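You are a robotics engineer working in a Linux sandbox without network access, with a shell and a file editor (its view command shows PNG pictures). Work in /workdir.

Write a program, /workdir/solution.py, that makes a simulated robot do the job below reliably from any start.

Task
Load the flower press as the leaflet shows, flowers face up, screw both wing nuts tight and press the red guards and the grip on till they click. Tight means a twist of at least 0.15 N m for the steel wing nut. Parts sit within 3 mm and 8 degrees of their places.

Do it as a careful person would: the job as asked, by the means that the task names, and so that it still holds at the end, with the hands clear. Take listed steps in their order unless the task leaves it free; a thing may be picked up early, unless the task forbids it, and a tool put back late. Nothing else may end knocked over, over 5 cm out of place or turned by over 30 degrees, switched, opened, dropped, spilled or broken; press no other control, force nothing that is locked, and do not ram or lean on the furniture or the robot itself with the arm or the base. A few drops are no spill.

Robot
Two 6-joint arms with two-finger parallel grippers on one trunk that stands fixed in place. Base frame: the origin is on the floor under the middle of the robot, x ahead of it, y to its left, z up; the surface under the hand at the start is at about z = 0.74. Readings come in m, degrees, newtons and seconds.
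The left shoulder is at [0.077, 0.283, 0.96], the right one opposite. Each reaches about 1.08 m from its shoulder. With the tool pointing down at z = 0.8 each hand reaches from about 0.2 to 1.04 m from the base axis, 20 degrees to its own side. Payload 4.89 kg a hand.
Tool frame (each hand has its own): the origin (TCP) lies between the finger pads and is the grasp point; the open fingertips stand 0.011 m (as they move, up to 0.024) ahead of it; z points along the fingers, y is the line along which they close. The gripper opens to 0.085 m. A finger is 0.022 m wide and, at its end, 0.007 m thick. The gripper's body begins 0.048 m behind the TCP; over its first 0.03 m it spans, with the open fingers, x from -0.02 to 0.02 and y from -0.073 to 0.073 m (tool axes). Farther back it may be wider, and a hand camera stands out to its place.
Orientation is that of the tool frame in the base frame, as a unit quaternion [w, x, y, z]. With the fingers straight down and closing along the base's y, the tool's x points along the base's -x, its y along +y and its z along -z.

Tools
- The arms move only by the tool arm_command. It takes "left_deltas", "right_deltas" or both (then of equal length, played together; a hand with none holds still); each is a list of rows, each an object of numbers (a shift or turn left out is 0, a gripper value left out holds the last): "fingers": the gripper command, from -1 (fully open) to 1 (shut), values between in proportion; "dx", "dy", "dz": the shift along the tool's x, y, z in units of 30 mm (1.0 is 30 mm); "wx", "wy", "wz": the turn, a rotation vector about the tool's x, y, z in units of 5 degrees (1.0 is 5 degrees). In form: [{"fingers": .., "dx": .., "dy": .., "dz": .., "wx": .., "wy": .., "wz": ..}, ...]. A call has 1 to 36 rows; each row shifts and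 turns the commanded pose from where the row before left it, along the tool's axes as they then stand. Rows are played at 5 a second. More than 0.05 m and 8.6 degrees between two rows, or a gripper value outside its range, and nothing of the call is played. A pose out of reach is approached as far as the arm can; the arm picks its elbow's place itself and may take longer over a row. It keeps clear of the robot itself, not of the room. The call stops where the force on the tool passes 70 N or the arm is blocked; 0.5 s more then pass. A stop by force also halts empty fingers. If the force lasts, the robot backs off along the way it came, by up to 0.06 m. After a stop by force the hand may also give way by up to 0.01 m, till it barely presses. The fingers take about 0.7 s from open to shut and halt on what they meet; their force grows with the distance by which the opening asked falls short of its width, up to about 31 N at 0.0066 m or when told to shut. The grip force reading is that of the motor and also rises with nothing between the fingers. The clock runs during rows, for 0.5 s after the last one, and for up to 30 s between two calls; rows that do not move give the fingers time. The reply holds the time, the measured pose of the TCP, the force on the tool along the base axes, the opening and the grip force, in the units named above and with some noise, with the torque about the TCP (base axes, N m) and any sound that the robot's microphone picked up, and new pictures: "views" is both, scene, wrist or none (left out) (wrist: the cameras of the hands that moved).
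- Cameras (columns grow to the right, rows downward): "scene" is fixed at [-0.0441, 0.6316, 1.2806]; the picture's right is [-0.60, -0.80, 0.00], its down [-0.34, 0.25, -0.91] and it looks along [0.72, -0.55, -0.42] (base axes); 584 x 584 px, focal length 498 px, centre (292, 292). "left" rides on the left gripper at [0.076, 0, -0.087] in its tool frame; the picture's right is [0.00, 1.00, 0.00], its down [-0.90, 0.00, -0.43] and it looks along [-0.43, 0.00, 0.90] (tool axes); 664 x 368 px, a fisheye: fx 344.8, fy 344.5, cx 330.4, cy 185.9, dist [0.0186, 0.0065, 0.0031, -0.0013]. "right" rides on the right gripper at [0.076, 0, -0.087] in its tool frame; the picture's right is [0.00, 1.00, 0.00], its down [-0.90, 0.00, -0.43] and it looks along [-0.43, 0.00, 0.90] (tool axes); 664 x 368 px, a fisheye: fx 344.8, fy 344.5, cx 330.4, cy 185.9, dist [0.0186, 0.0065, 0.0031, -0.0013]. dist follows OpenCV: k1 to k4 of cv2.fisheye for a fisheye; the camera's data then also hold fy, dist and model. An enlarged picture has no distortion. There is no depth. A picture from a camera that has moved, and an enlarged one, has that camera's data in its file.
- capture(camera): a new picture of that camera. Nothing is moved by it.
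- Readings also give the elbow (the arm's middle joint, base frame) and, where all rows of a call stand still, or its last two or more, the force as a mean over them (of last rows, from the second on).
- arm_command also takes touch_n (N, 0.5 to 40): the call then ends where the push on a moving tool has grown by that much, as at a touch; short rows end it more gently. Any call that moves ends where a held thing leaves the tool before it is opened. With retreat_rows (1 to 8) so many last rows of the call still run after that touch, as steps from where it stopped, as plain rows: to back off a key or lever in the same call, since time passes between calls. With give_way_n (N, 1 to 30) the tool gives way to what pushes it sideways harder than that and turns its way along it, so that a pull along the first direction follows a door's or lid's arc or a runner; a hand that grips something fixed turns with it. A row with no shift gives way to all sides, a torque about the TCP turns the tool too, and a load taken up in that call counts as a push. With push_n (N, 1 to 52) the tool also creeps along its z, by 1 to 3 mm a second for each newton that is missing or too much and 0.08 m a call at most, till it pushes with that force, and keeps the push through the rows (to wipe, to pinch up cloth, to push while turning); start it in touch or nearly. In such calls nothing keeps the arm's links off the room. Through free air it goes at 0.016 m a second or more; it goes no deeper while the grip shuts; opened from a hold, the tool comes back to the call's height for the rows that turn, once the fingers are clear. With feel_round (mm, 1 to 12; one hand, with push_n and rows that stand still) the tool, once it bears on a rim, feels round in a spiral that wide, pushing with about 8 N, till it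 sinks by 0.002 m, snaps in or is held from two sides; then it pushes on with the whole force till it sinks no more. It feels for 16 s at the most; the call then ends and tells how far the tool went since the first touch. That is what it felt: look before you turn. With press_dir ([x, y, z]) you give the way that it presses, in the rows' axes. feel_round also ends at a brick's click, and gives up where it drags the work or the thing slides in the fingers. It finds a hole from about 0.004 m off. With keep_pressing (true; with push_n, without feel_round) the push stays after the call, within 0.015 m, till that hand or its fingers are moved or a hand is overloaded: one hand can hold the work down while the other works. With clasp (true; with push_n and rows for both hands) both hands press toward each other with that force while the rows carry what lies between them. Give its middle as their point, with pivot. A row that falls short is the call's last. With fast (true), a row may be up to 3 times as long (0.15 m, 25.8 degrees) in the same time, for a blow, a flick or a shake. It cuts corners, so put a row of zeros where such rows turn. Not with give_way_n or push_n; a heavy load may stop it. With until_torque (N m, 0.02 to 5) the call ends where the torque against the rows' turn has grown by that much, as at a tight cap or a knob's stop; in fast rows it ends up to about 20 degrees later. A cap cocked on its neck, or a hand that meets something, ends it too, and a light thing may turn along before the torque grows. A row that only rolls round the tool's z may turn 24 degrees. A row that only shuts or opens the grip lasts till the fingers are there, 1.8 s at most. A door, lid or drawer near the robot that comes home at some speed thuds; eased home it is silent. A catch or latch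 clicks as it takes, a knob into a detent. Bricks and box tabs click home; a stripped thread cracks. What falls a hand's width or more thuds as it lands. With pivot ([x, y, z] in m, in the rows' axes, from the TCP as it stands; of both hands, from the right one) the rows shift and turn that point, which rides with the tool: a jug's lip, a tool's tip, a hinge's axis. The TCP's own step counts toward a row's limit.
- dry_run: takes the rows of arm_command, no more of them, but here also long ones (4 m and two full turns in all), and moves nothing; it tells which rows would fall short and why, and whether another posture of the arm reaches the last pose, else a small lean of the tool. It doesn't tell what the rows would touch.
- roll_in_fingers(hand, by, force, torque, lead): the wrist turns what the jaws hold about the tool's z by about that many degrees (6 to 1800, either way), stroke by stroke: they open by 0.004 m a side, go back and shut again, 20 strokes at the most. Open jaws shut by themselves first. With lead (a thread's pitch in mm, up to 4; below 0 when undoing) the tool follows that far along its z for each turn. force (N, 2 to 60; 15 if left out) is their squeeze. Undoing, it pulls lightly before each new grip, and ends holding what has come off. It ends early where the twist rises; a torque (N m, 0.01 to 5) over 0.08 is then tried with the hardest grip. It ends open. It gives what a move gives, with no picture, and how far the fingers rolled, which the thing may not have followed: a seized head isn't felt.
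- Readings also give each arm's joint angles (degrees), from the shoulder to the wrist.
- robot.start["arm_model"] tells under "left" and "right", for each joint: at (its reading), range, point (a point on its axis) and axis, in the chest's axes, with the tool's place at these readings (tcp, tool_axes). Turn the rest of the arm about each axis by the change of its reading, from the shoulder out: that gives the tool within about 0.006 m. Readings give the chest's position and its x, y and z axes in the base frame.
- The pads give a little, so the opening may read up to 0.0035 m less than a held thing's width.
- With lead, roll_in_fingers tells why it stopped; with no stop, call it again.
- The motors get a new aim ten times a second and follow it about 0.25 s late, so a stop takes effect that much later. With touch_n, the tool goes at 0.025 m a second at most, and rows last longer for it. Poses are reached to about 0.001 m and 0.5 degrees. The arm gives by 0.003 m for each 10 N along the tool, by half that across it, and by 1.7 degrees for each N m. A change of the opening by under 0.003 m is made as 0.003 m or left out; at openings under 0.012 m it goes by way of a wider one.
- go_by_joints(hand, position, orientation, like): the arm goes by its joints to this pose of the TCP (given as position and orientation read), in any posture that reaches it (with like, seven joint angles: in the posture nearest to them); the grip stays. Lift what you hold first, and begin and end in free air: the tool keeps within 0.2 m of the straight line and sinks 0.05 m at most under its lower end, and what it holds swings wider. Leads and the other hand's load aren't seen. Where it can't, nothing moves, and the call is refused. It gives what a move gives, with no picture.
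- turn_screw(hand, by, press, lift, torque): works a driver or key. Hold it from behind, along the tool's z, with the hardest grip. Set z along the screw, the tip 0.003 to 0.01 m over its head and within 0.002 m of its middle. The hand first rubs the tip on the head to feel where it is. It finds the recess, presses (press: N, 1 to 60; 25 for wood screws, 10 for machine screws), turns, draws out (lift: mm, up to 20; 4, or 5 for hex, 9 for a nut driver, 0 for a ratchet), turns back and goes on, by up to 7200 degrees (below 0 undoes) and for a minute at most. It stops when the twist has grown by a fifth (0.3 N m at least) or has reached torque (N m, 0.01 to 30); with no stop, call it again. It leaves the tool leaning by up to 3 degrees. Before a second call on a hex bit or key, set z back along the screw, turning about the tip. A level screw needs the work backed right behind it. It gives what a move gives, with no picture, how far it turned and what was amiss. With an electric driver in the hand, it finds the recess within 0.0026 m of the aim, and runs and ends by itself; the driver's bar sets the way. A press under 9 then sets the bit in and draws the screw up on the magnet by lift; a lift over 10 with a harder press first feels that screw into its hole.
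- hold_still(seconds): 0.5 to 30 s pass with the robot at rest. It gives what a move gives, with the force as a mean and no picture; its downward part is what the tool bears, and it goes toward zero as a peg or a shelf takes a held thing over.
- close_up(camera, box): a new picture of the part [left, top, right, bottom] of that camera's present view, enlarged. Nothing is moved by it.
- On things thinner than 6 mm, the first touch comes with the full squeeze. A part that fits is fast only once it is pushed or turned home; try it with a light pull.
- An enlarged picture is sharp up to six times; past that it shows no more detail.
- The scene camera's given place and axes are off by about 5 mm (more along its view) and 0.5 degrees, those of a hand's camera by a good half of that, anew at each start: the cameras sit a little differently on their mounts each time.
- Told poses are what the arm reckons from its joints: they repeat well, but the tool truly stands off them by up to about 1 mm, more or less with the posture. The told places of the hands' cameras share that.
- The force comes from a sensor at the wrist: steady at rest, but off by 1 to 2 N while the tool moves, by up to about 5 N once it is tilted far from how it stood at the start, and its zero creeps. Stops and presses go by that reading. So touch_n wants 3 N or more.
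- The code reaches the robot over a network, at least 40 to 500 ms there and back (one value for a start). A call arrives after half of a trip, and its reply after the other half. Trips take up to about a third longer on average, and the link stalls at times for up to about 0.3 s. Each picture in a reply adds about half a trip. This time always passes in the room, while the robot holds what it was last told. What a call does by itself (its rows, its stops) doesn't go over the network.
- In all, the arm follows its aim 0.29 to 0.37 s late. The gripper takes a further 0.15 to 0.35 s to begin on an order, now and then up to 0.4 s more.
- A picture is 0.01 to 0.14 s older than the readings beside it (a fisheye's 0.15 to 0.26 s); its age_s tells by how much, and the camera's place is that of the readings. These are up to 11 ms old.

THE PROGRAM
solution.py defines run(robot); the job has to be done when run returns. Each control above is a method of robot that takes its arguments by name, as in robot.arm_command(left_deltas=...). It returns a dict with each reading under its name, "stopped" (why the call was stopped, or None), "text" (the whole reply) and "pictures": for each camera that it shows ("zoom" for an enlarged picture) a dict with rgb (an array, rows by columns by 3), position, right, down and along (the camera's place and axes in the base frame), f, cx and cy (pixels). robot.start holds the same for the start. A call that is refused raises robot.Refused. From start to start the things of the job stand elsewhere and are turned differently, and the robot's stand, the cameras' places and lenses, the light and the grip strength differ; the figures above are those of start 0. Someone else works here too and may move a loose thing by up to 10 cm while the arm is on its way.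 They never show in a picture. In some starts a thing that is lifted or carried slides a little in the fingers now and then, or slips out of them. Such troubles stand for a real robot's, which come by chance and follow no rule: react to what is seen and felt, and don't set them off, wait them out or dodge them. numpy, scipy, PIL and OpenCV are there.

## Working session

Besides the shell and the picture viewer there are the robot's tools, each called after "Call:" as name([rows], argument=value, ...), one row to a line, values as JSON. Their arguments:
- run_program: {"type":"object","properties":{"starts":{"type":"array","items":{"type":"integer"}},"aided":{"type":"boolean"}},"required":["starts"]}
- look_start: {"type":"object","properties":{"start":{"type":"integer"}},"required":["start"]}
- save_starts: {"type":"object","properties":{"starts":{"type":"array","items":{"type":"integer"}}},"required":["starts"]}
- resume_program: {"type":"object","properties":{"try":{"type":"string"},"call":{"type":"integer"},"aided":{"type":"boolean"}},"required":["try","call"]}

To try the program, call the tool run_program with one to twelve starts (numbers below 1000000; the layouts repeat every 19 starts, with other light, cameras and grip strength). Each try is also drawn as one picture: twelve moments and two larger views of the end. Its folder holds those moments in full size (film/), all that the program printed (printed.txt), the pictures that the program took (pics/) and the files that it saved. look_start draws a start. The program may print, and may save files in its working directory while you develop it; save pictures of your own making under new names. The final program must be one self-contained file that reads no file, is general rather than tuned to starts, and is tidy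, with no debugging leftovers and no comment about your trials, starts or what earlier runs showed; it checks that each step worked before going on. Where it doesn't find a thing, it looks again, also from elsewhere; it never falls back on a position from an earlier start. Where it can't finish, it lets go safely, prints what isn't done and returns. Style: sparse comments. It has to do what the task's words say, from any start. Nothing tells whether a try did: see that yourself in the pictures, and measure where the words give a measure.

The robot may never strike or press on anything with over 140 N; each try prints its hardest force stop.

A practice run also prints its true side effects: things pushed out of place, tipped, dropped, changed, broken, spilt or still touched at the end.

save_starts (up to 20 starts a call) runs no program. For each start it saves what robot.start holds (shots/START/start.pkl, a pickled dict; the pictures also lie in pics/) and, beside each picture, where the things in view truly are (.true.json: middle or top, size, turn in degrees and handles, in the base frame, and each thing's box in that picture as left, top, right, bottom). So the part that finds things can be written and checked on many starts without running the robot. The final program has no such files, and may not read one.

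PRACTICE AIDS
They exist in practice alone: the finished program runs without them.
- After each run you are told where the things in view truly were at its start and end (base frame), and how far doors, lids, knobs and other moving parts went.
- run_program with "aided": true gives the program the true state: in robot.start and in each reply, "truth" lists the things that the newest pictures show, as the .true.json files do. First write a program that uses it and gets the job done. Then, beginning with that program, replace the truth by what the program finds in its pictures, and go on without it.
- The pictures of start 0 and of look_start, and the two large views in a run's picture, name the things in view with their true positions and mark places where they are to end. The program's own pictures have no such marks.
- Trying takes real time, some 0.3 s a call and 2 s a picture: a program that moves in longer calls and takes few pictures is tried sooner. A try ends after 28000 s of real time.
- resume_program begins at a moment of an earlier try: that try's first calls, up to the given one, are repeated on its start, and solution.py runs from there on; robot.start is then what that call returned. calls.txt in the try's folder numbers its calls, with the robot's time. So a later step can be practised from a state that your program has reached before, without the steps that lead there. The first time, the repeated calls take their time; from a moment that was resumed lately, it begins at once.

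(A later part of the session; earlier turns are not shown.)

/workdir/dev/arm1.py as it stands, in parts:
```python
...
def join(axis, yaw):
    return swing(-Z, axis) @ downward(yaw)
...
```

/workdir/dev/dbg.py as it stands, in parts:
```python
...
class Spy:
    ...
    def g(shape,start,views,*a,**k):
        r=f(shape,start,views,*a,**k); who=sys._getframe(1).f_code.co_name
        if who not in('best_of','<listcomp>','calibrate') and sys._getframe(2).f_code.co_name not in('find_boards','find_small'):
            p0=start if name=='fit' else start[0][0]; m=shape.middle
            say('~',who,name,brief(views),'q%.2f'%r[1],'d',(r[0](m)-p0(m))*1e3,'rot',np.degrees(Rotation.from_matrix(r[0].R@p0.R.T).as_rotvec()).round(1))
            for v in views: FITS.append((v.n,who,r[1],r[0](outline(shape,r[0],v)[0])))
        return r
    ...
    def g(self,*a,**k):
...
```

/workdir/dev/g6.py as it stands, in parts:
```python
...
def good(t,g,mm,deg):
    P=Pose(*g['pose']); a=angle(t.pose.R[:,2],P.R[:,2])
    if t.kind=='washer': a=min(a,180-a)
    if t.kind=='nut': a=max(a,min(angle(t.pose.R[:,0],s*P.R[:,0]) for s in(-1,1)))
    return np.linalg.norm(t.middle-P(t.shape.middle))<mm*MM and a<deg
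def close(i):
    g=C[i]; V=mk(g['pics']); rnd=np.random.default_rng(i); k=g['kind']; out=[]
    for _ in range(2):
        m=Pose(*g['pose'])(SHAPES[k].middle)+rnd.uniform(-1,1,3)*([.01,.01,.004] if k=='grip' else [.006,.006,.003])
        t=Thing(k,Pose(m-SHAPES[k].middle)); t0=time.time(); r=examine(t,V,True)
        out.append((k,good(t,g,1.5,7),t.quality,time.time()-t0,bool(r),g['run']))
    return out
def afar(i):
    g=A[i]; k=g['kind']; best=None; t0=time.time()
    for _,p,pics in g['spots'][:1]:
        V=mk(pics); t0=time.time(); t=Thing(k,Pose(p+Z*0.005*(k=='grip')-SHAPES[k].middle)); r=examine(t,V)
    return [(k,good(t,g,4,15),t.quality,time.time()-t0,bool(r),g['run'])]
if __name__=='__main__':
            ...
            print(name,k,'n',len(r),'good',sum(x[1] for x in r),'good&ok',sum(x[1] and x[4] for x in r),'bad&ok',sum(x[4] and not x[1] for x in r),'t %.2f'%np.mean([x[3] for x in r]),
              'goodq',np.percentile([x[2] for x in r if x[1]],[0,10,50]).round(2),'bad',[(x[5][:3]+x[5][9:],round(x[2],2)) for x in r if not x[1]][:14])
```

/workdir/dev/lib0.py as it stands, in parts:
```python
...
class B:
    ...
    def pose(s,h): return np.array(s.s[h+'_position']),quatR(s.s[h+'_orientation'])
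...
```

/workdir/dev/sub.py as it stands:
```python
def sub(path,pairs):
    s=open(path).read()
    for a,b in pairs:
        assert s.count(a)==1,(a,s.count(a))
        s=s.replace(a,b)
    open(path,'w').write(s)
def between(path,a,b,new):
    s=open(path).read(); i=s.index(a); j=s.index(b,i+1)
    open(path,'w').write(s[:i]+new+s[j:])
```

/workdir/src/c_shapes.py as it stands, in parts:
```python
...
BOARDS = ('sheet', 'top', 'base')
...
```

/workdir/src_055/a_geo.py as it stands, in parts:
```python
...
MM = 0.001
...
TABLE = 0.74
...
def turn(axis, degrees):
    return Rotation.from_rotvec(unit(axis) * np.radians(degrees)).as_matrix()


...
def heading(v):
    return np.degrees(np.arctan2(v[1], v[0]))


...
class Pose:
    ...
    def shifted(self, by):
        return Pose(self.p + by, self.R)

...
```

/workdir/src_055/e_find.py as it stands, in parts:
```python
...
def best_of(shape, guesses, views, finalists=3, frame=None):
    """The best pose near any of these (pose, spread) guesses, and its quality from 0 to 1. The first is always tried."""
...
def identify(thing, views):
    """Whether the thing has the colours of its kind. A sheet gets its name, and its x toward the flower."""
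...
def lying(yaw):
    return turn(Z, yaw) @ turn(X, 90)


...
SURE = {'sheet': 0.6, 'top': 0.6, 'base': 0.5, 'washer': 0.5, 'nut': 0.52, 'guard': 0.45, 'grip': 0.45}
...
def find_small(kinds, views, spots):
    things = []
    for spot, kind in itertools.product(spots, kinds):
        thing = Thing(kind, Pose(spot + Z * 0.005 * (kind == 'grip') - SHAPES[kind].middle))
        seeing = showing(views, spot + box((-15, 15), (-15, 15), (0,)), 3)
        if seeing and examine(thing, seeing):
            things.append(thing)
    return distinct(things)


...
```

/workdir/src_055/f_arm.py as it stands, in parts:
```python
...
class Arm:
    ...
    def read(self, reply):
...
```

```bash
cd /workdir; python3 - <<'E'
exec(open('dev/sub.py').read())
sub('dev/g6.py',[("    return np.linalg.norm(t.middle-P(t.shape.middle))<mm*MM and a<deg","    t.err='%.0fmm%.0fd'%(np.linalg.norm(t.middle-P(t.shape.middle))/MM,a)\n    return np.linalg.norm(t.middle-P(t.shape.middle))<mm*MM and a<deg"),
("time.time()-t0,bool(r),g['run']))\n    return out","time.time()-t0,bool(r),g['run'],t.err))\n    return out"),
("time.time()-t0,bool(r),g['run'])]","time.time()-t0,bool(r),g['run'],t.err)]"),
("[(x[5][:3]+x[5][9:],round(x[2],2)) for x in r if not x[1]][:14]","' '.join('%s_%s:%.2f:%s'%(x[5][:3],x[5][9:],x[2],x[6]) for x in r if not x[1])")])
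E
cat > dev/v1.py <<'E'
def tipped(degrees, step=20, full=360):
    return [turn(Z, yaw) @ turn(X, degrees) for yaw in range(0, full, step)]
UP, DOWN = [np.eye(3)], [turn(X, 180)]
RESTS = {
    'washer': [(UP, (8, 8, 6, 40, 40, 0)), (tipped(90, 30, 180), (8, 8, 6, 10, 10, 15))],
    'nut': [(tipped(90) + tipped(118), (8, 8, 3, 8, 8, 10)), (tipped(0, 20, 180), (8, 8, 4, 5, 5, 10))],
    'guard': [(UP + DOWN, (7, 7, 3, 2, 2, 0)), (tipped(90, 30), (7, 7, 4, 4, 4, 15))],
    'grip': [(tipped(90) + tipped(66), (11, 11, 4, 6, 6, 10)), (UP + DOWN, (10, 10, 6, 5, 5, 0))],
}
def examine(thing, views, thorough=False):
    shape = thing.shape
    for _ in range(ROUNDS if thorough else 1):
        guesses = [(thing.pose, (3, 3, 3, 8, 8, 8))]
        guesses += [(Pose(thing.middle, R) * Pose(-shape.middle), spread) for turns, spread in RESTS[thing.kind] for R in turns]
        thing.pose, thing.quality = best_of(shape, guesses, views, 5 + 3 * thorough, np.eye(3))
    thing.pose = thing.pose.shifted(Z * max(0, TABLE - thing.pose(shape.points)[:, 2].min()))
    if thing.kind == 'washer' and thing.pose.R[2, 2] < 0:
        thing.pose = thing.pose * Pose(2 * shape.middle, turn(X, 180))
    return thing.quality > SURE[thing.kind] and identify(thing, views)
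ROUNDS=int(os.environ.get('RO',1))
E
export OMP_NUM_THREADS=1; python3 dev/g6.py grip,nut; echo; python3 dev/g6.py grip,nut dev/v1.py; echo; RO=2 python3 dev/g6.py grip,nut dev/v1.py
```

```text
close grip n 82 good 74 good&ok 74 bad&ok 4 t 0.29 goodq [0.52 0.65 0.69] bad 043_13:0.61:2mm14d 047_12:0.54:1mm20d 047_7:0.43:11mm116d 050_45:0.43:11mm116d 050_51:0.65:3mm15d 055_55:0.43:3mm20d 055_55:0.44:2mm16d 055_58:0.62:1mm7d
close nut n 254 good 236 good&ok 236 bad&ok 18 t 0.26 goodq [0.62 0.65 0.7 ] bad 043_13:0.65:1mm15d 043_13:0.65:0mm10d 043_13:0.65:2mm17d 043_8:0.64:1mm10d 043_8:0.66:1mm10d 043_9:0.67:1mm9d 047_15:0.71:1mm14d 047_15:0.69:1mm14d 047_5:0.66:1mm13d 048_1:0.67:1mm9d 048_18:0.71:1mm9d 048_9:0.69:0mm9d 048_9:0.64:2mm13d 049_16:0.61:1mm9d 049_4:0.68:1mm12d 050_45:0.69:1mm8d 050_51:0.70:1mm13d 050_52:0.65:1mm8d
afar grip n 22 good 18 good&ok 18 bad&ok 3 t 0.26 goodq [0.56 0.57 0.61] bad 048_17:0.46:13mm152d 049_1:0.51:3mm19d 055_45:0.47:9mm107d 055_55:0.45:13mm154d
afar nut n 45 good 42 good&ok 42 bad&ok 3 t 0.22 goodq [0.61 0.66 0.71] bad 048_1:0.71:24mm41d 048_2:0.75:29mm44d 050_49:0.72:2mm15d

close grip n 82 good 82 good&ok 82 bad&ok 0 t 0.35 goodq [0.6  0.67 0.7 ] bad 
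close nut n 254 good 245 good&ok 245 bad&ok 9 t 0.36 goodq [0.63 0.66 0.7 ] bad 043_13:0.68:1mm7d 047_7:0.66:1mm11d 047_7:0.63:1mm10d 048_1:0.70:1mm9d 048_18:0.70:1mm12d 048_18:0.72:1mm12d 049_16:0.69:2mm7d 050_52:0.66:0mm12d 055_63:0.69:2mm7d
afar grip n 22 good 21 good&ok 21 bad&ok 1 t 0.30 goodq [0.49 0.55 0.59] bad 048_17:0.45:11mm136d
afar nut n 45 good 43 good&ok 43 bad&ok 2 t 0.32 goodq [0.63 0.67 0.73] bad 048_1:0.74:24mm41d 048_2:0.76:29mm45d

close grip n 82 good 82 good&ok 82 bad&ok 0 t 0.64 goodq [0.59 0.67 0.71] bad 
close nut n 254 good 245 good&ok 245 bad&ok 9 t 0.67 goodq [0.63 0.66 0.71] bad 043_13:0.68:0mm7d 043_13:0.68:0mm7d 047_7:0.65:1mm11d 047_7:0.65:1mm11d 048_1:0.71:1mm9d 048_18:0.72:1mm12d 048_18:0.71:1mm12d 050_52:0.67:1mm9d 050_52:0.67:1mm10d
afar grip n 22 good 21 good&ok 21 bad&ok 1 t 0.34 goodq [0.49 0.55 0.59] bad 048_17:0.45:11mm136d
afar nut n 45 good 43 good&ok 43 bad&ok 2 t 0.35 goodq [0.63 0.67 0.73] bad 048_1:0.74:24mm41d 048_2:0.76:29mm45d
```

```bash
cd /workdir; export OMP_NUM_THREADS=1; python3 dev/g6.py washer,guard; echo; python3 dev/g6.py washer,guard dev/v1.py; grep -n "lying\|YAWS\|LEVEL\|RESTS" src/*.py; sed -n 280,420p src/h_job.py
```

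```text
close washer n 134 good 131 good&ok 131 bad&ok 3 t 0.21 goodq [0.73 0.76 0.8 ] bad 044_0:0.67:0mm18d 047_0:0.66:1mm23d 047_0:0.66:0mm28d
close guard n 144 good 144 good&ok 144 bad&ok 0 t 0.23 goodq [0.65 0.69 0.71] bad 
afar washer n 38 good 35 good&ok 35 bad&ok 3 t 0.11 goodq [0.69 0.76 0.82] bad 044_3:0.79:2mm19d 049_3:0.80:3mm15d 049_3:0.70:6mm12d
afar guard n 43 good 41 good&ok 41 bad&ok 2 t 0.14 goodq [0.64 0.65 0.71] bad 050_45:0.73:0mm179d 055_55:0.63:1mm179d

close washer n 134 good 130 good&ok 130 bad&ok 4 t 0.21 goodq [0.73 0.76 0.8 ] bad 044_0:0.69:1mm29d 044_0:0.69:0mm13d 047_0:0.66:0mm26d 047_0:0.66:1mm29d
close guard n 144 good 144 good&ok 144 bad&ok 0 t 0.23 goodq [0.64 0.69 0.71] bad 
afar washer n 38 good 33 good&ok 33 bad&ok 5 t 0.12 goodq [0.73 0.75 0.83] bad 044_3:0.80:2mm16d 049_18:0.80:6mm13d 049_3:0.80:2mm18d 049_3:0.72:5mm12d 050_47:0.74:1mm25d
afar guard n 43 good 39 good&ok 39 bad&ok 4 t 0.15 goodq [0.62 0.66 0.71] bad 050_45:0.73:0mm178d 055_45:0.73:0mm178d 055_45:0.73:0mm178d 055_55:0.63:1mm179d
src/e_find.py:217:def lying(yaw):
src/e_find.py:221:YAWS = range(0, 360, 30)
src/e_find.py:222:RESTS = {
src/e_find.py:223:    'washer': [(np.eye(3), (8, 8, 6, 40, 40, 0))] + [(lying(yaw), (8, 6, 8, 15, 15, 0)) for yaw in YAWS[:6]],
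src/e_find.py:224:    'nut': [(lying(yaw) @ turn(X, 8), (8, 4, 8, 20, 15, 15)) for yaw in YAWS] + [(turn(Z, yaw), (8, 8, 4, 5, 5, 15)) for yaw in YAWS[:6]],
src/e_find.py:225:    'guard': [(R, (7, 7, 3, 2, 2, 0)) for R in (np.eye(3), turn(X, 180))] + [(lying(yaw), (7, 4, 7, 5, 15, 0)) for yaw in YAWS],
src/e_find.py:226:    'grip': [(lying(yaw), (10, 4, 13, 15, 15, 0)) for yaw in YAWS] + [(R, (10, 10, 6, 5, 5, 0)) for R in (np.eye(3), turn(X, 180))],
src/e_find.py:243:        guesses += [(Pose(thing.middle, R) * Pose(-shape.middle), spread) for R, spread in RESTS[thing.kind]]
src/h_job.py:12:LEVEL = np.eye(3)
src/h_job.py:314:        flat = self.spots(sheet, (sheet.middle + [0.68, 0, 0]) / 2, [(0, turn(Z, yaw)) for yaw in YAWS], 0.008)[:200]
src/h_job.py:335:            attitude = lying(0)
src/h_job.py:345:        move = self.onward(thing, self.spots(thing, near, [(0, turn(Z, yaw) @ attitude) for yaw in YAWS], margin), leads_on)
src/h_job.py:348:        places = self.spots(thing, near, [(0, lying(yaw)) for yaw in (-130, -90, -50)], 0.02)
src/h_job.py:382:        pose, quality = fit(thing.shape, thing.pose, [view], (2, 2, 0.5, 1, 1, 2), frame=LEVEL)
src/h_job.py:442:            rests = [(0, turn(Z, yaw) @ (other.pose.R if other.kind in HOME else LEVEL)) for yaw in YAWS]
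            slid, _ = best_of(thing.shape, [(thing.pose, (s, 1, s, 4, 2.5 * s, 3)) for s in (4, 8, 12)], [view], frame=frame)
            pose, quality = max((pose, quality), (slid, agreement(thing.shape, slid, [view]) - 0.05), key=lambda r: r[1])
        if quality < 0.4:
            raise Trouble(f'the {thing.name} is not seen in the hand')
        arm.load.pose = arm.pose.inverse() * pose
        return masked(view, arm.carried)

    # ------------------------------------------------------------ planning

    def seats(self, step):
        kind = kind_of(step.name)
        flowers = [heading(part.pose.R[:, 0]) for part in self.parts if part.name in FLOWERS]
        yaws = range(0, 360, 180 if kind in BOARDS else 15)
        if step.name in FLOWERS and flowers:
            yaws = [180 * round(flowers[0] / 180)]
        rise = (STUD_TOP + 15 - step.z) * MM if kind != 'grip' else 0.03
        return [Place(0, self.press.pose * Pose(np.array([step.x, 0, step.z]) * MM, turn(Z, yaw)), rise, HOLDS[kind].lean,
                      HOLDS[kind].drop, 180 * (kind == 'nut')) for yaw in yaws]

    def spots(self, thing, near, rests, margin, step=0.015):
        """Places on bare table for the thing in these attitudes, the nearest first."""
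        bare, places = self.ground.bareness([t for t in self.known() if t is not thing]), []
        grid = level_grid(near, 0.3, TABLE, step).reshape(-1, 3)
        for cost, R in rests:
            cloud = SHAPES[thing.kind].cloud @ R.T
            centres = grid[lookup(bare, self.ground.cells(grid)) > margin]
            room = lookup(bare, self.ground.cells(centres[:, None] + cloud[::7])).min(1)
            places += [Place(cost + 12 * apart(p, near) + 40 * max(0, 2 * margin - free) + self.ground.exposure(p),
                             Pose(p - Z * cloud[:, 2].min(), R), 0.04, 56, 11 if thing.kind in BOARDS else 5)
                       for p, free in zip(centres, room) if free >= margin]
        return sorted(places, key=lambda place: place.cost)

    def stands(self, sheet):
        """Places where the sheet, held near its upper end, stands so that it falls onto its other face."""
        flat = self.spots(sheet, (sheet.middle + [0.68, 0, 0]) / 2, [(0, turn(Z, yaw)) for yaw in YAWS], 0.008)[:200]
        ends = [Pose(-X * 0.073, turn(Y, -80)) * Pose([0.075, 0, 0.004], turn(Y, 180) @ turn(Z, end)) for end in (0, 180)]
        return [Place(place.cost, place.pose * end, 0.04, 68, 0, above=TABLE + 0.115) for place in flat for end in ends]

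    def plan(self, thing, places):
        return plan(self.arms, thing, places, self.space(), self.space(thing))

    def onward(self, thing, places, leads_on, tries=6):
        """The best move to one of the places from which the work can go on."""
        for _ in range(tries):
            move = self.plan(thing, places[:400])
            if not move or leads_on(thing.at(move.place.pose)):
                return move
            places = [place for place in places if apart(place.pose.p, move.place.pose.p) > 0.02]

    def detour(self, thing, goals):
        """A move that sets the thing down where, and how, it is easier to bring to one of these places."""
        near = (thing.middle + [0.62, self.press.middle[1], 0]) / 2
        margin = 0.008 if thing.kind in BOARDS else 0.012
        up = thing.pose.R[2]
        if thing.kind == 'grip':
            attitude = lying(0)
        else:
            # What is let go within 30 degrees of upright rights itself.
            attitude = turn(np.cross(up, Z), np.clip(angle(up, Z) - 78, 0, 30))

        def leads_on(moved):
            if thing.kind != 'grip':
                moved = moved.at(Pose([*moved.pose.p[:2], TABLE], moved.pose.R @ attitude.T))
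            return plan(self.arms, moved, goals, self.space(thing, more=[moved.cloud()]), self.space(thing))

        move = self.onward(thing, self.spots(thing, near, [(0, turn(Z, yaw) @ attitude) for yaw in YAWS], margin), leads_on)
        if move or thing.kind in BOARDS:
            return move
        places = self.spots(thing, near, [(0, lying(yaw)) for yaw in (-130, -90, -50)], 0.02)
        return self.plan(thing, [place for place in places if apart(place.pose.p, thing.pose.p) > 0.03][:400])

    def hemmed_in(self, thing):
        """Whether nothing but other loose things keeps the fingers from this one."""
        lifted = [Place(0, thing.pose.shifted(Z * 0.02), 0, 56, 0)]
        alone = self.space(*self.things)
        return bool(plan(self.arms, thing, lifted, alone, alone)) and not self.plan(thing, lifted)

    def workable(self, press, reserve=0.0):
        space = self.space(self.press, *self.boards())
        return handy(self.arms, press, reserve) and all(any(teams(self.arms, press, x, space, reserve)) for x in (-STUD_X, STUD_X))

    def in_the_way(self, press):
        """The small things that would lie close to the press."""
        return [thing for thing in self.things if thing.kind not in BOARDS and
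                (np.abs(press.pose.inverse()(thing.middle)) < press.shape.size / 2 + 0.033)[:2].all()]

    def nearer_press(self):
        """A move that brings the press within easy reach, once small things are out of its way."""
        press, yaw, job = self.press, heading(self.press.pose.R[:, 0]), copy.copy(self)
        job.things = self.boards()
        places = job.spots(press, press.pose.p, [(abs(d) / 40, turn(Z, yaw + d)) for d in range(-90, 91, 15)], 0.005, 0.01)
        places = (place._replace(cost=place.cost + len(self.in_the_way(press.at(place.pose))))
                  for place in places if handy(self.arms, press.at(place.pose), 0.008))
        places = sorted(itertools.islice(places, 400), key=lambda place: place.cost)
        return job.onward(press, places, lambda moved: self.workable(moved, 0.008), 12)

    # ------------------------------------------------------------ handling

    def take(self, thing, move):
        arm, hold, grasp = move.arm, HOLDS[thing.kind], move.grasp
        self.travel(arm, thing.pose * grasp.held.inverse() * STANDOFF, (hold.width + SPARE) * MM)
        view = arm.look(thing.middle, thing.shape.size.max() + 0.06)
        pose, quality = fit(thing.shape, thing.pose, [view], (2, 2, 0.5, 1, 1, 2), frame=LEVEL)
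        tool = pose * grasp.held.inverse()
        self.failed.append(tool)
        if quality < 0.4 or apart(pose(thing.shape.middle), thing.middle) > 0.004:
            raise Trouble(f'the {thing.name} is not where it was')
        if not arm.feel(tool):
            low = height_of(tool, gripper_boxes(arm.opening)) < 2
            further = 0.003 if low else arm.pose.p[2] - tool.p[2]
            if further > 0.7 * MM:
                arm.feel(arm.aim.shifted(-Z * further))
        often = len(failures(thing, self.failed)) > 2
        if grasp.depth - (arm.pose.inverse() * tool).p[2] / MM < max(hold.least, 0 if often else grasp.depth - 3.5):
            arm.move(tool * STANDOFF)
            raise Trouble(f'something is in the way of the fingers at the {thing.name}')
        if abs(arm.grip(0) / MM - hold.width + 0.5) > 3.5:
            arm.grip((hold.width + SPARE) * MM)
            raise Trouble(f'the fingers did not close on the {thing.name}')
        self.failed.pop()
        held = arm.pose.inverse() * pose
        arm.load = thing.at(Pose(-Y * held(thing.shape.middle)[1]) * held)
        self.taken = thing, arm.aim
        self.forget_clicks()
        if thing in self.things:
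            self.things.remove(thing)

    def forget_clicks(self):
        for arm in self.arms:
            arm.clicked = False

    def release(self, arm):
        thing = arm.carried
        arm.grip((HOLDS[thing.kind].width + SPARE) * MM)
        return thing

    def set_down(self, move):
        arm = move.arm
        goal = lambda: move.place.pose * arm.load.pose.inverse()
        self.travel(arm, goal().shifted(Z * 0.03))
        self.see_load(arm)
```

```bash
cd /workdir; cat src/f_arm.py src/g_plan.py
```

```text
# ---------------------------------------------------------------- one arm

SHOULDER = np.array([0.06, 0.42, 0.96])
LONGEST, ROLL_RANGE = 0.805, 163


class Trouble(Exception):
    """A step did not work; the job looks again and goes on from what it sees."""


class GiveUp(Exception):
    """The job cannot be finished."""


def lean_and_yaw(R):
    return R[:, 2], heading(-(swing(-Z, R[:, 2]).T @ R)[:, 0])


def vantage(point, distance, yaw, tilt):
    """The tool pose from which the camera sees the point just clear of the fingers."""
    R = downward(yaw, tilt)
    return Pose(point - distance * R @ CAMERA_MOUNT.R @ turn(X, 8) @ Z - R @ CAMERA_MOUNT.p, R)


class Arm:
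    def __init__(self, robot, name):
        self.robot, self.name = robot, name
        self.side = 1 if name == 'left' else -1
        self.shoulder = SHOULDER * [1, self.side, 1]
        self.rest = Pose([0.5, 0.5 * self.side, 1.0], downward())
        self.lens = robot.start['pictures'][name]
        self.camera_error, self.bias = np.zeros(6), np.zeros(3)
        self.load, self.clicked = None, False
        self.read(robot.start)
        self.aim = self.pose

    def read(self, reply):
        get = lambda key: reply[f'{self.name}_{key}']
        w, x, y, z = get('orientation')
        self.pose = Pose(get('position') + self.bias, Rotation.from_quat([x, y, z, w]).as_matrix())
        self.force, self.moment, self.opening = get('contact_force'), get('moment'), get('grip_width')
        self.clicked |= any(line.startswith('heard') and ('snap' in line or 'click' in line)
                            for line in reply.get('text', '').split('\n'))
        self.reply = reply

    @property
    def carried(self):
        return self.load.at(self.pose * self.load.pose)

    def wrist(self, pose):
        """The wrist's middle, the way out from the shoulder, and the way of the wrist's first link."""
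        z = pose.R[:, 2]
        middle = pose.p - 0.242 * z
        x, y, _ = middle - self.shoulder
        azimuth = np.arctan2(y, x) + self.side * np.arcsin(min(1, 0.134 / np.hypot(x, y)))
        out = np.array([np.cos(azimuth), np.sin(azimuth), 0])
        link = (z @ out) * Z - z[2] * out
        return middle, out, link / np.sqrt(link @ link)

    def posture(self, pose):
        """How far the arm is stretched, the wrist's roll and the arm's heading at this pose."""
        middle, out, link = self.wrist(pose)
        span, (x, y, _) = middle - 0.1 * link - self.shoulder, link @ pose.R
        return np.hypot(span @ out, span[2]), heading((-x, y)), heading(out)

    def joints(self, pose):
        """Middles of balls of 6 cm radius that cover the wrist and the forearm's end."""
        middle, out, link = self.wrist(pose)
        bend = middle - 0.1 * link
        forearm = bend + 0.127 * self.side * np.cross(Z, out)
        return np.array([middle + 0.07 * pose.R[:, 2], middle, bend, (bend + forearm) / 2, forearm,
                         forearm - 0.1 * out, forearm - 0.2 * out])

    def cloud(self):
        hand = [self.pose(box(*b)) for b in gripper_boxes(self.opening)]
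        return np.vstack(hand + [joint + 0.06 * unit(box(*[(-1, 0, 1)] * 3)) for joint in self.joints(self.pose)])

    def strain(self, pose, reserve=0.0):
        """The cost of standing at this pose; infinite where the arm cannot."""
        (stretch, roll, _), across = self.posture(pose), -pose.p[1] * self.side
        if not 0.25 < stretch < LONGEST - reserve or abs(roll) > ROLL_RANGE or across > 0.22:
            return np.inf
        return 10 * max(0, stretch - 0.76) + abs(roll) / 400 + 2 * max(0, across)

    def drawn_in(self, pose):
        stretch, _, azimuth = self.posture(pose)
        return pose.shifted(turn(Z, azimuth) @ X * 1.1 * min(0, LONGEST + 0.005 - stretch))

    def path(self, start, goal, step=0.04, degrees=8):
        """Poses along a straight line, turning the way that the wrist's range allows."""
        ends = []
        for pose in (start, goal):
            lean, yaw = lean_and_yaw(pose.R)
            _, roll, azimuth = self.posture(pose)
            ends.append((lean, azimuth - roll + wrap(yaw - azimuth + roll)))
        (lean0, yaw0), (lean1, yaw1) = ends
        leaning = angle(lean0, lean1)
        spin = np.hypot(leaning, abs(yaw1 - yaw0) + leaning * angle(lean0, -Z) / 100)
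        count = int(np.ceil(max(np.linalg.norm(goal.p - start.p) / step, spin / degrees, 1e-6)))
        return [Pose(start.p + t * (goal.p - start.p),
                     swing(-Z, turn(np.cross(lean0, lean1), t * leaning) @ lean0) @ downward(yaw0 + t * (yaw1 - yaw0)))
                for t in np.arange(1, count + 1) / count]

    def follow(self, poses, opening=None, still=1, **options):
        """Plays the poses as rows. Tells whether the arm stopped early."""
        rows, first, poses = [], self.aim, list(poses)
        poses += poses[-1:] * still
        for a, b in zip([self.aim] + poses, poses):
            d = a.inverse() * b
            values = np.concatenate([d.p / 0.03, np.degrees(Rotation.from_matrix(d.R).as_rotvec()) / 5])
            rows.append(dict(zip(('dx', 'dy', 'dz', 'wx', 'wy', 'wz'), np.round(values, 6).tolist())))
        if opening is not None:
            rows[0]['fingers'] = float(np.clip(1 - 2 * opening / 0.085, -1, 1))
        for i in range(0, len(rows), 36):
            self.read(self.robot.arm_command(**{self.name + '_deltas': rows[i:i + 36]}, **options))
            if self.reply['stopped']:
                break
        stopped = bool(self.reply['stopped'])
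        self.aim = self.pose if stopped or 'push_n' in options else poses[-1]
        if stopped and 'touch_n' in options:
            near = min(poses, key=lambda pose: np.linalg.norm(pose.p - self.pose.p))
            way = unit(poses[-1].p - first.p)
            self.aim = near.shifted(way * (way @ (self.pose.p - near.p)))
        if self.load and ('left the tool' in str(self.reply['stopped']) or self.opening < 0.004):
            raise Trouble(f'the {self.load.name} slipped out')
        return stopped

    def move(self, goal):
        return self.follow(self.path(self.aim, goal))

    def feel(self, goal, newtons=4, slow=0.012):
        """Goes toward the goal, the last part slowly. Tells whether it touched something."""
        way = goal.p - self.aim.p
        near = goal.shifted(-unit(way) * min(slow, np.linalg.norm(way)))
        return self.follow(self.path(self.aim, near, 0.005) + self.path(near, goal, 0.0015), touch_n=newtons)

    def push(self, newtons, poses=None, **options):
        """Presses straight down, at rest or along these poses."""
        down = (self.aim.R.T @ -Z).tolist()
        return self.follow(poses or [self.aim] * 5, push_n=newtons, press_dir=down, **options)

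    def turning(self, degrees, about, step=5):
        """Poses of a clockwise turn about the upright through this point."""
        turns = np.linspace(0, degrees, int(np.ceil(abs(degrees) / step)) + 1)[1:]
        return [Pose(about, turn(-Z, t)) * Pose(-about) * self.aim for t in turns]

    def settle(self, goal):
        """Moves to the goal and corrects what the arm misses it by."""
        for tolerance in (0.45, 0.55, 0.65, 0.75, 0.85, 1.5):
            if self.move(goal):
                break
            spin = np.degrees(Rotation.from_matrix(goal.R.T @ self.pose.R).as_rotvec())
            shift = self.pose.p - goal.p
            shifted = max(np.hypot(*shift[:2]), abs(shift[2]) / 1.5) > tolerance * MM
            turned = max(abs(spin[2]) * 2, np.hypot(*spin[:2])) > tolerance
            if not (shifted or turned):
                return
            self.aim = Pose(self.pose.p if shifted else goal.p, self.pose.R if turned else goal.R)
        raise Trouble(f'the {self.name} hand does not come to its place')

    def grip(self, opening):
        self.load = None
        self.follow([self.aim], opening, still=0)
        return self.opening

    def look(self, at=None, width=1.0):
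        """An enlarged picture about this point, some width metres across."""
        centre, half = np.array([332.0, 184.0]), 184
        camera = self.pose * CAMERA_MOUNT
        if at is not None:
            lens = View(dict(self.lens, position=camera.p, **dict(zip(('right', 'down', 'along'), camera.R.T))), self.camera_error)
            half = int(np.clip(lens.f * width / 2 / np.linalg.norm(at - camera.p), 56, 184))
            centre = np.clip(lens.project(at), half, [664 - half, 368 - half]).round()
        reply = self.robot.close_up(camera=self.name, box=[int(v) for v in (*(centre - half), *(centre + half))])
        picture = reply['pictures']['zoom']
        offset = picture['position'] - camera.p
        self.bias, self.pose, self.aim = self.bias + offset, self.pose.shifted(offset), self.aim.shifted(offset)
        return prepare(View(picture, self.camera_error, self.pose, self.opening))


# ---------------------------------------------------------------- planning (gaps and depths in mm)

Hold = namedtuple('Hold', 'width z deepest least lean drop')
HOLDS = {'sheet': Hold(45, 2, 9.5, 0.5, 36, 25), 'top': Hold(48, 6, 6, 0, 36, 25), 'base': Hold(56, 10, 7, 0, 0, 0),
         'washer': Hold(24, 2.5, 5.5, 0.7, 36, 7), 'nut': Hold(38, 13, 7, 3, 4, 3), 'guard': Hold(14, 9, 5, 1, 25, 3),
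         'grip': Hold(28, 26, 7, 2, 56, 3)}
LEANS = (0, 10, -10, 20, -20, 35, -35, 45, -45, 55, -55)
SPARE = 10
NOTHING = np.zeros((0, 3))
STANDOFF = Pose(-Z * 0.04)

Grasp = namedtuple('Grasp', 'cost held depth')
Place = namedtuple('Place', 'cost pose rise lean drop spin above', defaults=(0, 0))
Move = namedtuple('Move', 'cost arm grasp place drop')


def height_of(pose, boxes):
    return (pose.p[2] - TABLE) / MM + (boxes * pose.R[2][:, None]).min(2).sum(1).min()


def bounds(shape):
    return np.array([np.stack([piece.min(0), piece.max(0)], 1) for piece in shape.pieces + shape.screens]) / MM


class Space:
    """Obstacles as points; rails and unknown lumps, which fingers had better avoid; and grasps that have failed."""

    def __init__(self, clouds, rails=NOTHING, lumps=NOTHING, failed=()):
        self.known, self.rails, self.lumps, self.failed = np.vstack(clouds), rails, lumps, failed
        self.points = np.vstack([self.known, lumps])

    def gap(self, pose, boxes, points=None):
        points = self.points if points is None else points
        local = pose.inverse()(points[points[:, 2] > TABLE + (height_of(pose, boxes) - 25) * MM]) / MM
        local = local[((local > boxes.min((0, 2)) - 25) & (local < boxes.max((0, 2)) + 25)).all(1)]
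        outside = np.maximum(np.maximum(boxes[:, None, :, 0] - local, local - boxes[:, None, :, 1]), 0)
        return np.sqrt((outside ** 2).sum(2).min(initial=625))

    def room(self, arm, tool, opening):
        """The gap between the arm and anything else; beyond the fingers 6 mm more are kept."""
        fingers, joints = finger_boxes(opening), arm.joints(tool)
        near = self.points[self.points[:, 2] > joints[:, 2].min() - 0.09]
        wrist = min(joints[:, 2].min() - TABLE, cdist(joints, near).min(initial=1)) / MM - 60
        body = min(self.gap(tool, BODY), height_of(tool, BODY), wrist)
        return min(body - 6, self.gap(tool, fingers, self.known), height_of(tool, fingers) + 4)

    def free(self, arm, tool, opening, margin):
        if arm.load:
            pose, boxes = tool * arm.load.pose, bounds(arm.load.shape)
            if min(self.gap(pose, boxes), height_of(pose, boxes) - 12) < margin:
                return False
        return self.room(arm, tool, opening) >= margin and height_of(tool, gripper_boxes(opening)) >= margin + 12

    def route(self, arm, goal, opening):
        """Three legs of poses that go up, across and down, no higher than is needed."""
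        start = arm.aim
        for margin in (12, 4):
            for floor in min(start.p[2], goal.p[2]) + np.arange(0, 0.3, 0.02):
                over = [arm.drawn_in(pose.shifted(Z * max(0, floor - pose.p[2]))) for pose in (start, goal)]
                across = [arm.drawn_in(pose) for pose in over[:1] + arm.path(*over, step=0.02)]
                if all(self.free(arm, pose, opening, margin) for pose in across):
                    legs = [arm.path(start, over[0]), map(arm.drawn_in, arm.path(*over, 0.036)), arm.path(over[1], goal)]
                    return [leg + leg[-1:] for leg in map(list, legs)]
        raise Trouble(f'the {arm.name} hand finds no free way')


def closing_axes(thing):
    length, side, axis = thing.pose.R.T
    if thing.kind in BOARDS:
        level = unit(np.cross(Z, length)) * np.sign(axis[2])
        return [side] + [unit(side + level), level] * bool(angle(side, level) > 4)
    if thing.kind == 'nut':
        return [length]
    if abs(axis[2]) > 0.98:
        return [without(turn(Z, yaw) @ X, axis) for yaw in range(0, 180, 15)]
    return [turn(axis, degrees) @ unit(np.cross(axis, Z)) for degrees in (0, -12, 12)]


def pad_point(depth, down, width):
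    """The middle of the line across the pad that lies this far above its lowest corner."""
    x = np.sign(down[0]) * (11 - min(22, depth / max(abs(down[0]), 1e-6)) / 2)
    back = (depth + max(0, depth - 22 * abs(down[0]))) / down[2] / 2
    return np.array([x * MM, 0, finger_reach(width * MM) - back * MM])


def grasps(thing):
    """Ways to take a thing, each with the thing's pose in the tool frame."""
    hold, (length, _, axis), board = HOLDS[thing.kind], thing.pose.R.T, thing.kind in BOARDS
    up = axis if board or thing.kind == 'washer' else Z
    fingers = finger_boxes((hold.width + SPARE) * MM)
    for y, flip, lean in itertools.product(closing_axes(thing), (1, -1), LEANS):
        R = axes(y * flip, turn(y, lean) @ without(-up, y))
        down, uneven = R.T @ without(-up, y), hold.width / 2 * abs(y @ up) * board
        for rank, offset in enumerate((10, -10, 30, -30, 50, -50) if board else (0,)):
            contact = thing.pose(Z * hold.z * MM) - length * np.sign(length @ R[:, 0]) * offset * MM
            tool = lambda depth: Pose(contact - R @ pad_point(depth + uneven, down, hold.width), R)
            deepest = hold.deepest - max(0, 0.7 - height_of(tool(hold.deepest), fingers))
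            for depth in {deepest, min(deepest, hold.least + 2.7)} if deepest >= hold.least else ():
                cost = (abs(lean) + angle(R[:, 2], -Z)) / 50 + 0.15 * rank + 0.1 * uneven + 0.2 * (hold.deepest - depth)
                for shift in (0, -3, 3):
                    yield Grasp(cost + abs(shift) / 6, Pose(Y * shift * MM) * tool(depth).inverse() * thing.pose, depth)


def place_strain(arm, place, held):
    tool = place.pose * held.inverse()
    if tool.p[2] < place.above or angle(tool.R[:, 2], -Z) > place.lean or arm.posture(tool)[1] + place.spin > ROLL_RANGE:
        return np.inf
    return place.cost + arm.strain(tool) + arm.strain(tool.shifted(Z * place.rise)) / 2


def release_height(arm, place, held, width, space):
    """How far above its place the thing has to be let go for the hand to stay clear, or None."""
    def clear(drop):
        tool = place.pose.shifted(Z * drop * MM) * held.inverse()
        return height_of(tool, gripper_boxes(width * MM)) > 0 and all(
            space.room(arm, tool, opening * MM) >= 1 for opening in (width + SPARE, width))

    return next(filter(clear, range(place.drop + 1))) if clear(place.drop) else None


def failures(thing, tools):
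    """Those of the failed grasps that were aimed at this thing."""
    return [tool for tool in tools
            if (np.abs(thing.pose.inverse()(tool(Z * 0.018)) - thing.shape.middle) < thing.shape.size / 2 + 0.015).all()]


def plan(arms, thing, places, before, after):
    """The cheapest way to bring the thing to one of the places, or None. The spaces are with and without it."""
    width, best = HOLDS[thing.kind].width, Move(np.inf, None, None, None, None)
    failed = failures(thing, before.failed)
    if len(failed) > 4:
        return None
    uprights = {tuple(place.pose.R[2].round(3)) for place in places}
    picks = [(grasp.cost + arm.strain(tool) + arm.strain((tool * STANDOFF).shifted(Z * 0.01)) / 2, arm, grasp, tool)
             for grasp in grasps(thing) if any(angle(grasp.held.R @ up, -Z) <= places[0].lean for up in uprights)
             for tool in [thing.pose * grasp.held.inverse()] for arm in arms]
    for cost, arm, grasp, tool in sorted(picks, key=lambda pick: pick[0]):
        if cost + min(place.cost for place in places) >= best.cost:
            break
        room, hand = before.room(arm, tool, (width + SPARE) * MM), gripper_boxes((width + SPARE) * MM)
        if room < 1 or (bumps := before.gap(tool, hand, before.lumps) < 1) and failed:
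            continue
        cost += 0.3 * max(0, 4 - room) + 0.3 * (before.gap(tool, hand, before.rails) < 2) + 2 * bumps
        cost += 1.5 * sum(apart(tool.p, p.p) < 0.012 and angle(tool.R[:, 2], p.R[:, 2]) < 8 and
                          abs(tool.R[:, 1] @ p.R[:, 1]) > 0.93 for p in failed)
        held = Pose(-Y * grasp.held(thing.shape.middle)[1]) * grasp.held
        options = [(cost + place_strain(arm, place, held), place) for place in places if cost + place.cost < best.cost]
        for total, place in sorted(options, key=lambda option: option[0])[:60]:
            drop = release_height(arm, place, held, width, after) if total < best.cost else None
            if drop is not None and total + 0.06 * drop < best.cost:
                best = Move(total + 0.06 * drop, arm, grasp, place, drop)
    return best if best.arm else None


def over_press(press, x, height, R=downward()):
    return Pose(press.pose([x * MM, 0, height * MM]), R)


@cache
def stop_poses(end):
    """Costs and poses of shut fingers beside this end of the stack, on the side to which tightening turns it."""
    found, gap = [], Space([skin(slab(157, 48.5, STACK_TOP, 2)) + Z, SHAPES['base'].cloud + Z]).gap
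    for lean, bearing, roll in itertools.product((25, 35, 45), range(-25, 126, 25), range(0, 360, 45)):
        z = turn(Z, -bearing) @ turn(Y, lean * end) @ -Z
        tool = Pose(np.array([65 * end, -30 * end, 48]) * MM - z * finger_reach(0), axes(without(Y, z), z) @ turn(Z, roll))
        while gap(tool.shifted(Z), gripper_boxes(0)) < 1.5:
            tool = tool.shifted(-Y * end * MM)
        slack = abs(tool(Z * finger_reach(0))[1]) / MM - 33
        found.append(((abs(lean - 35) + abs(bearing - 50) / 2) / 40 + slack / 6, tool))
    return found


def teams(arms, press, x, space, reserve=0.0):
    """Ways to tighten the nut at x, best first: the turning arm, the other arm and its pose as a stop."""
    found, low, high = [], over_press(press, x, 95), over_press(press, x, 140)
    rings = [(56, z) for z in range(70, 340, 10)] + [(100, z) for z in range(163, 215, 10)]
    swept = Space([lathe(*rings) + press.pose([x * MM, 0, 0])])
    for (cost, stop), (worker, helper) in itertools.product(stop_poses(-np.sign(x)), (arms, arms[::-1])):
        stop = press.pose * stop
        cost += worker.strain(high, reserve) + helper.strain(stop, reserve) + helper.strain(stop * STANDOFF, reserve)
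        if cost < np.inf:
            gap = min(cdist(helper.joints(stop), worker.joints(low)).min() / MM - 120, 2 * swept.room(helper, stop, 0) + 20)
            found += [(cost + max(0, 60 - gap) / 15, worker, helper, stop)] * bool(gap > 30)
    return (team[1:] for team in sorted(found, key=lambda team: team[0]) if space.room(team[2], team[3], 0) >= 1)


def handy(arms, press, reserve=0.0):
    """Whether both hands reach the press's middle, and one of them each stud from straight above."""
    reaches = lambda arm, *where: arm.strain(over_press(press, *where), reserve) < np.inf
    leaning = [turn(press.pose.R[:, 1], lean) @ downward() for lean in (0, 20, -20)]
    return (all(any(reaches(arm, x, 152) for arm in arms) for x in (-STUD_X, 0, STUD_X)) and
            all(any(reaches(arm, 0, 135, R) for R in leaning) for arm in arms))
```

```bash
cd /workdir; python3 - <<'E'
exec(open('dev/sub.py').read())
between('src/e_find.py',"def lying(yaw):","    thing.pose = thing.pose.shifted(Z * max(0, TABLE",'''def tipped(degrees, yaws):
    return [turn(Z, yaw) @ turn(X, degrees) for yaw in yaws]


LEVEL, UPSIDE_DOWN = np.eye(3), turn(X, 180)
YAWS, FINE_YAWS = range(0, 360, 30), range(0, 360, 20)
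# The attitudes in which small parts come to rest, and how far a part may be off each of them.
RESTS = {
    'washer': [([LEVEL] + tipped(28, YAWS), (8, 8, 6, 15, 15, 0)), (tipped(90, YAWS[:6]), (8, 8, 6, 10, 10, 15))],
    'nut': [(tipped(90, FINE_YAWS) + tipped(118, FINE_YAWS), (8, 8, 3, 8, 8, 10)), (tipped(0, FINE_YAWS[:9]), (8, 8, 4, 5, 5, 10))],
    'guard': [([LEVEL, UPSIDE_DOWN], (7, 7, 3, 2, 2, 0)), (tipped(90, YAWS), (7, 7, 4, 4, 4, 15))],
    'grip': [(tipped(90, FINE_YAWS) + tipped(66, FINE_YAWS), (11, 11, 4, 6, 6, 10)), ([LEVEL, UPSIDE_DOWN], (10, 10, 6, 5, 5, 0))],
}
SURE = {'sheet': 0.6, 'top': 0.6, 'base': 0.5, 'washer': 0.5, 'nut': 0.52, 'guard': 0.45, 'grip': 0.48}
PLAIN = 0.56


def examine(thing, views, thorough=False, allowance=0.0):
    """Takes the thing's pose anew from views of about its place. Tells whether it is there."""
    shape, finalists = thing.shape, 4 + 3 * thorough
    if thing.kind in BOARDS:
        guesses = [(thing.pose, (8, 8, 3, 1, 1, 4) if thing.kind == 'base' else (8, 5, 8, roll, roll / 2, 3)) for roll in (4, 24)]
        if thorough and thing.kind != 'base':
            level = Pose(thing.middle, turn(Z, heading(thing.pose.R[:, 0])))
            leans = [turn(X, s * roll) for s in (-1, 1) for roll in (38, 55, 72)] + [turn(Y, pitch) for pitch in (-22, 22)]
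            guesses += [(level * Pose(R=R) * Pose(-shape.middle), (10, 9, 9, 11, 8, 3)) for R in leans]
        thing.pose, thing.quality = best_of(shape, guesses, views, finalists)
    else:
        for _ in range(1 + thorough):
            guesses = [(thing.pose, (3, 3, 3, 8, 8, 8))]
            guesses += [(Pose(thing.middle, R) * Pose(-shape.middle), spread) for rests, spread in RESTS[thing.kind] for R in rests]
            thing.pose, thing.quality = best_of(shape, guesses, views, finalists + 1, LEVEL)
''')
sub('src/e_find.py',[("Pose(2 * shape.middle, turn(X, 180))\n    return thing.quality > SURE[thing.kind] and","Pose(2 * shape.middle, UPSIDE_DOWN)\n    return thing.quality > SURE[thing.kind] - allowance and"),
("        if seeing and examine(thing, seeing):","        if seeing and examine(thing, seeing, allowance=0.07):")])
sub('src/h_job.py',[("LEVEL = np.eye(3)\n",""),("attitude = lying(0)","attitude = turn(X, 90)"),("[(0, lying(yaw)) for yaw in (-130, -90, -50)]","[(0, R) for R in tipped(90, (-130, -90, -50))]")])
E
./mk.sh; export OMP_NUM_THREADS=1; python3 dev/g6.py grip,nut,washer,guard; grep -h "see_part grip\|see_part best_of" runs/05[05]*/log.txt | grep -B1 "see_part grip" | grep -o "q0\.[0-9]*$" | sort | tr '\n' ' '
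```

```text
close grip n 82 good 82 good&ok 82 bad&ok 0 t 0.69 goodq [0.58 0.68 0.7 ] bad 
close nut n 254 good 243 good&ok 243 bad&ok 11 t 0.73 goodq [0.63 0.66 0.71] bad 043_13:0.69:0mm8d 047_0:0.71:0mm7d 047_5:0.65:1mm11d 047_7:0.65:1mm11d 048_1:0.70:1mm9d 048_1:0.71:1mm9d 048_18:0.72:1mm12d 048_18:0.72:1mm12d 049_16:0.69:2mm7d 049_16:0.69:2mm6d 050_52:0.67:1mm9d
close washer n 134 good 134 good&ok 134 bad&ok 0 t 0.57 goodq [0.74 0.76 0.8 ] bad 
close guard n 144 good 144 good&ok 144 bad&ok 0 t 0.49 goodq [0.65 0.69 0.71] bad 
afar grip n 22 good 21 good&ok 21 bad&ok 0 t 0.34 goodq [0.49 0.55 0.59] bad 048_17:0.45:11mm136d
afar nut n 45 good 43 good&ok 43 bad&ok 2 t 0.36 goodq [0.63 0.67 0.73] bad 048_1:0.74:24mm41d 048_2:0.76:29mm45d
afar washer n 38 good 30 good&ok 30 bad&ok 8 t 0.19 goodq [0.74 0.76 0.83] bad 044_3:0.81:4mm18d 049_18:0.81:4mm25d 049_3:0.81:4mm16d 049_3:0.74:3mm18d 050_47:0.74:2mm27d 050_52:0.73:0mm20d 055_55:0.85:4mm19d 055_67:0.81:3mm15d
afar guard n 43 good 39 good&ok 39 bad&ok 4 t 0.16 goodq [0.62 0.66 0.71] bad 050_45:0.73:0mm178d 055_45:0.73:0mm178d 055_45:0.73:0mm178d 055_55:0.63:1mm179d
q0.62 q0.64 q0.64 q0.65 q0.65 q0.65 q0.66 q0.66 q0.67 q0.67 q0.68 q0.69 q0.71 q0.71 q0.72 q0.72 q0.73 q0.73 q0.75 q0.77 
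```

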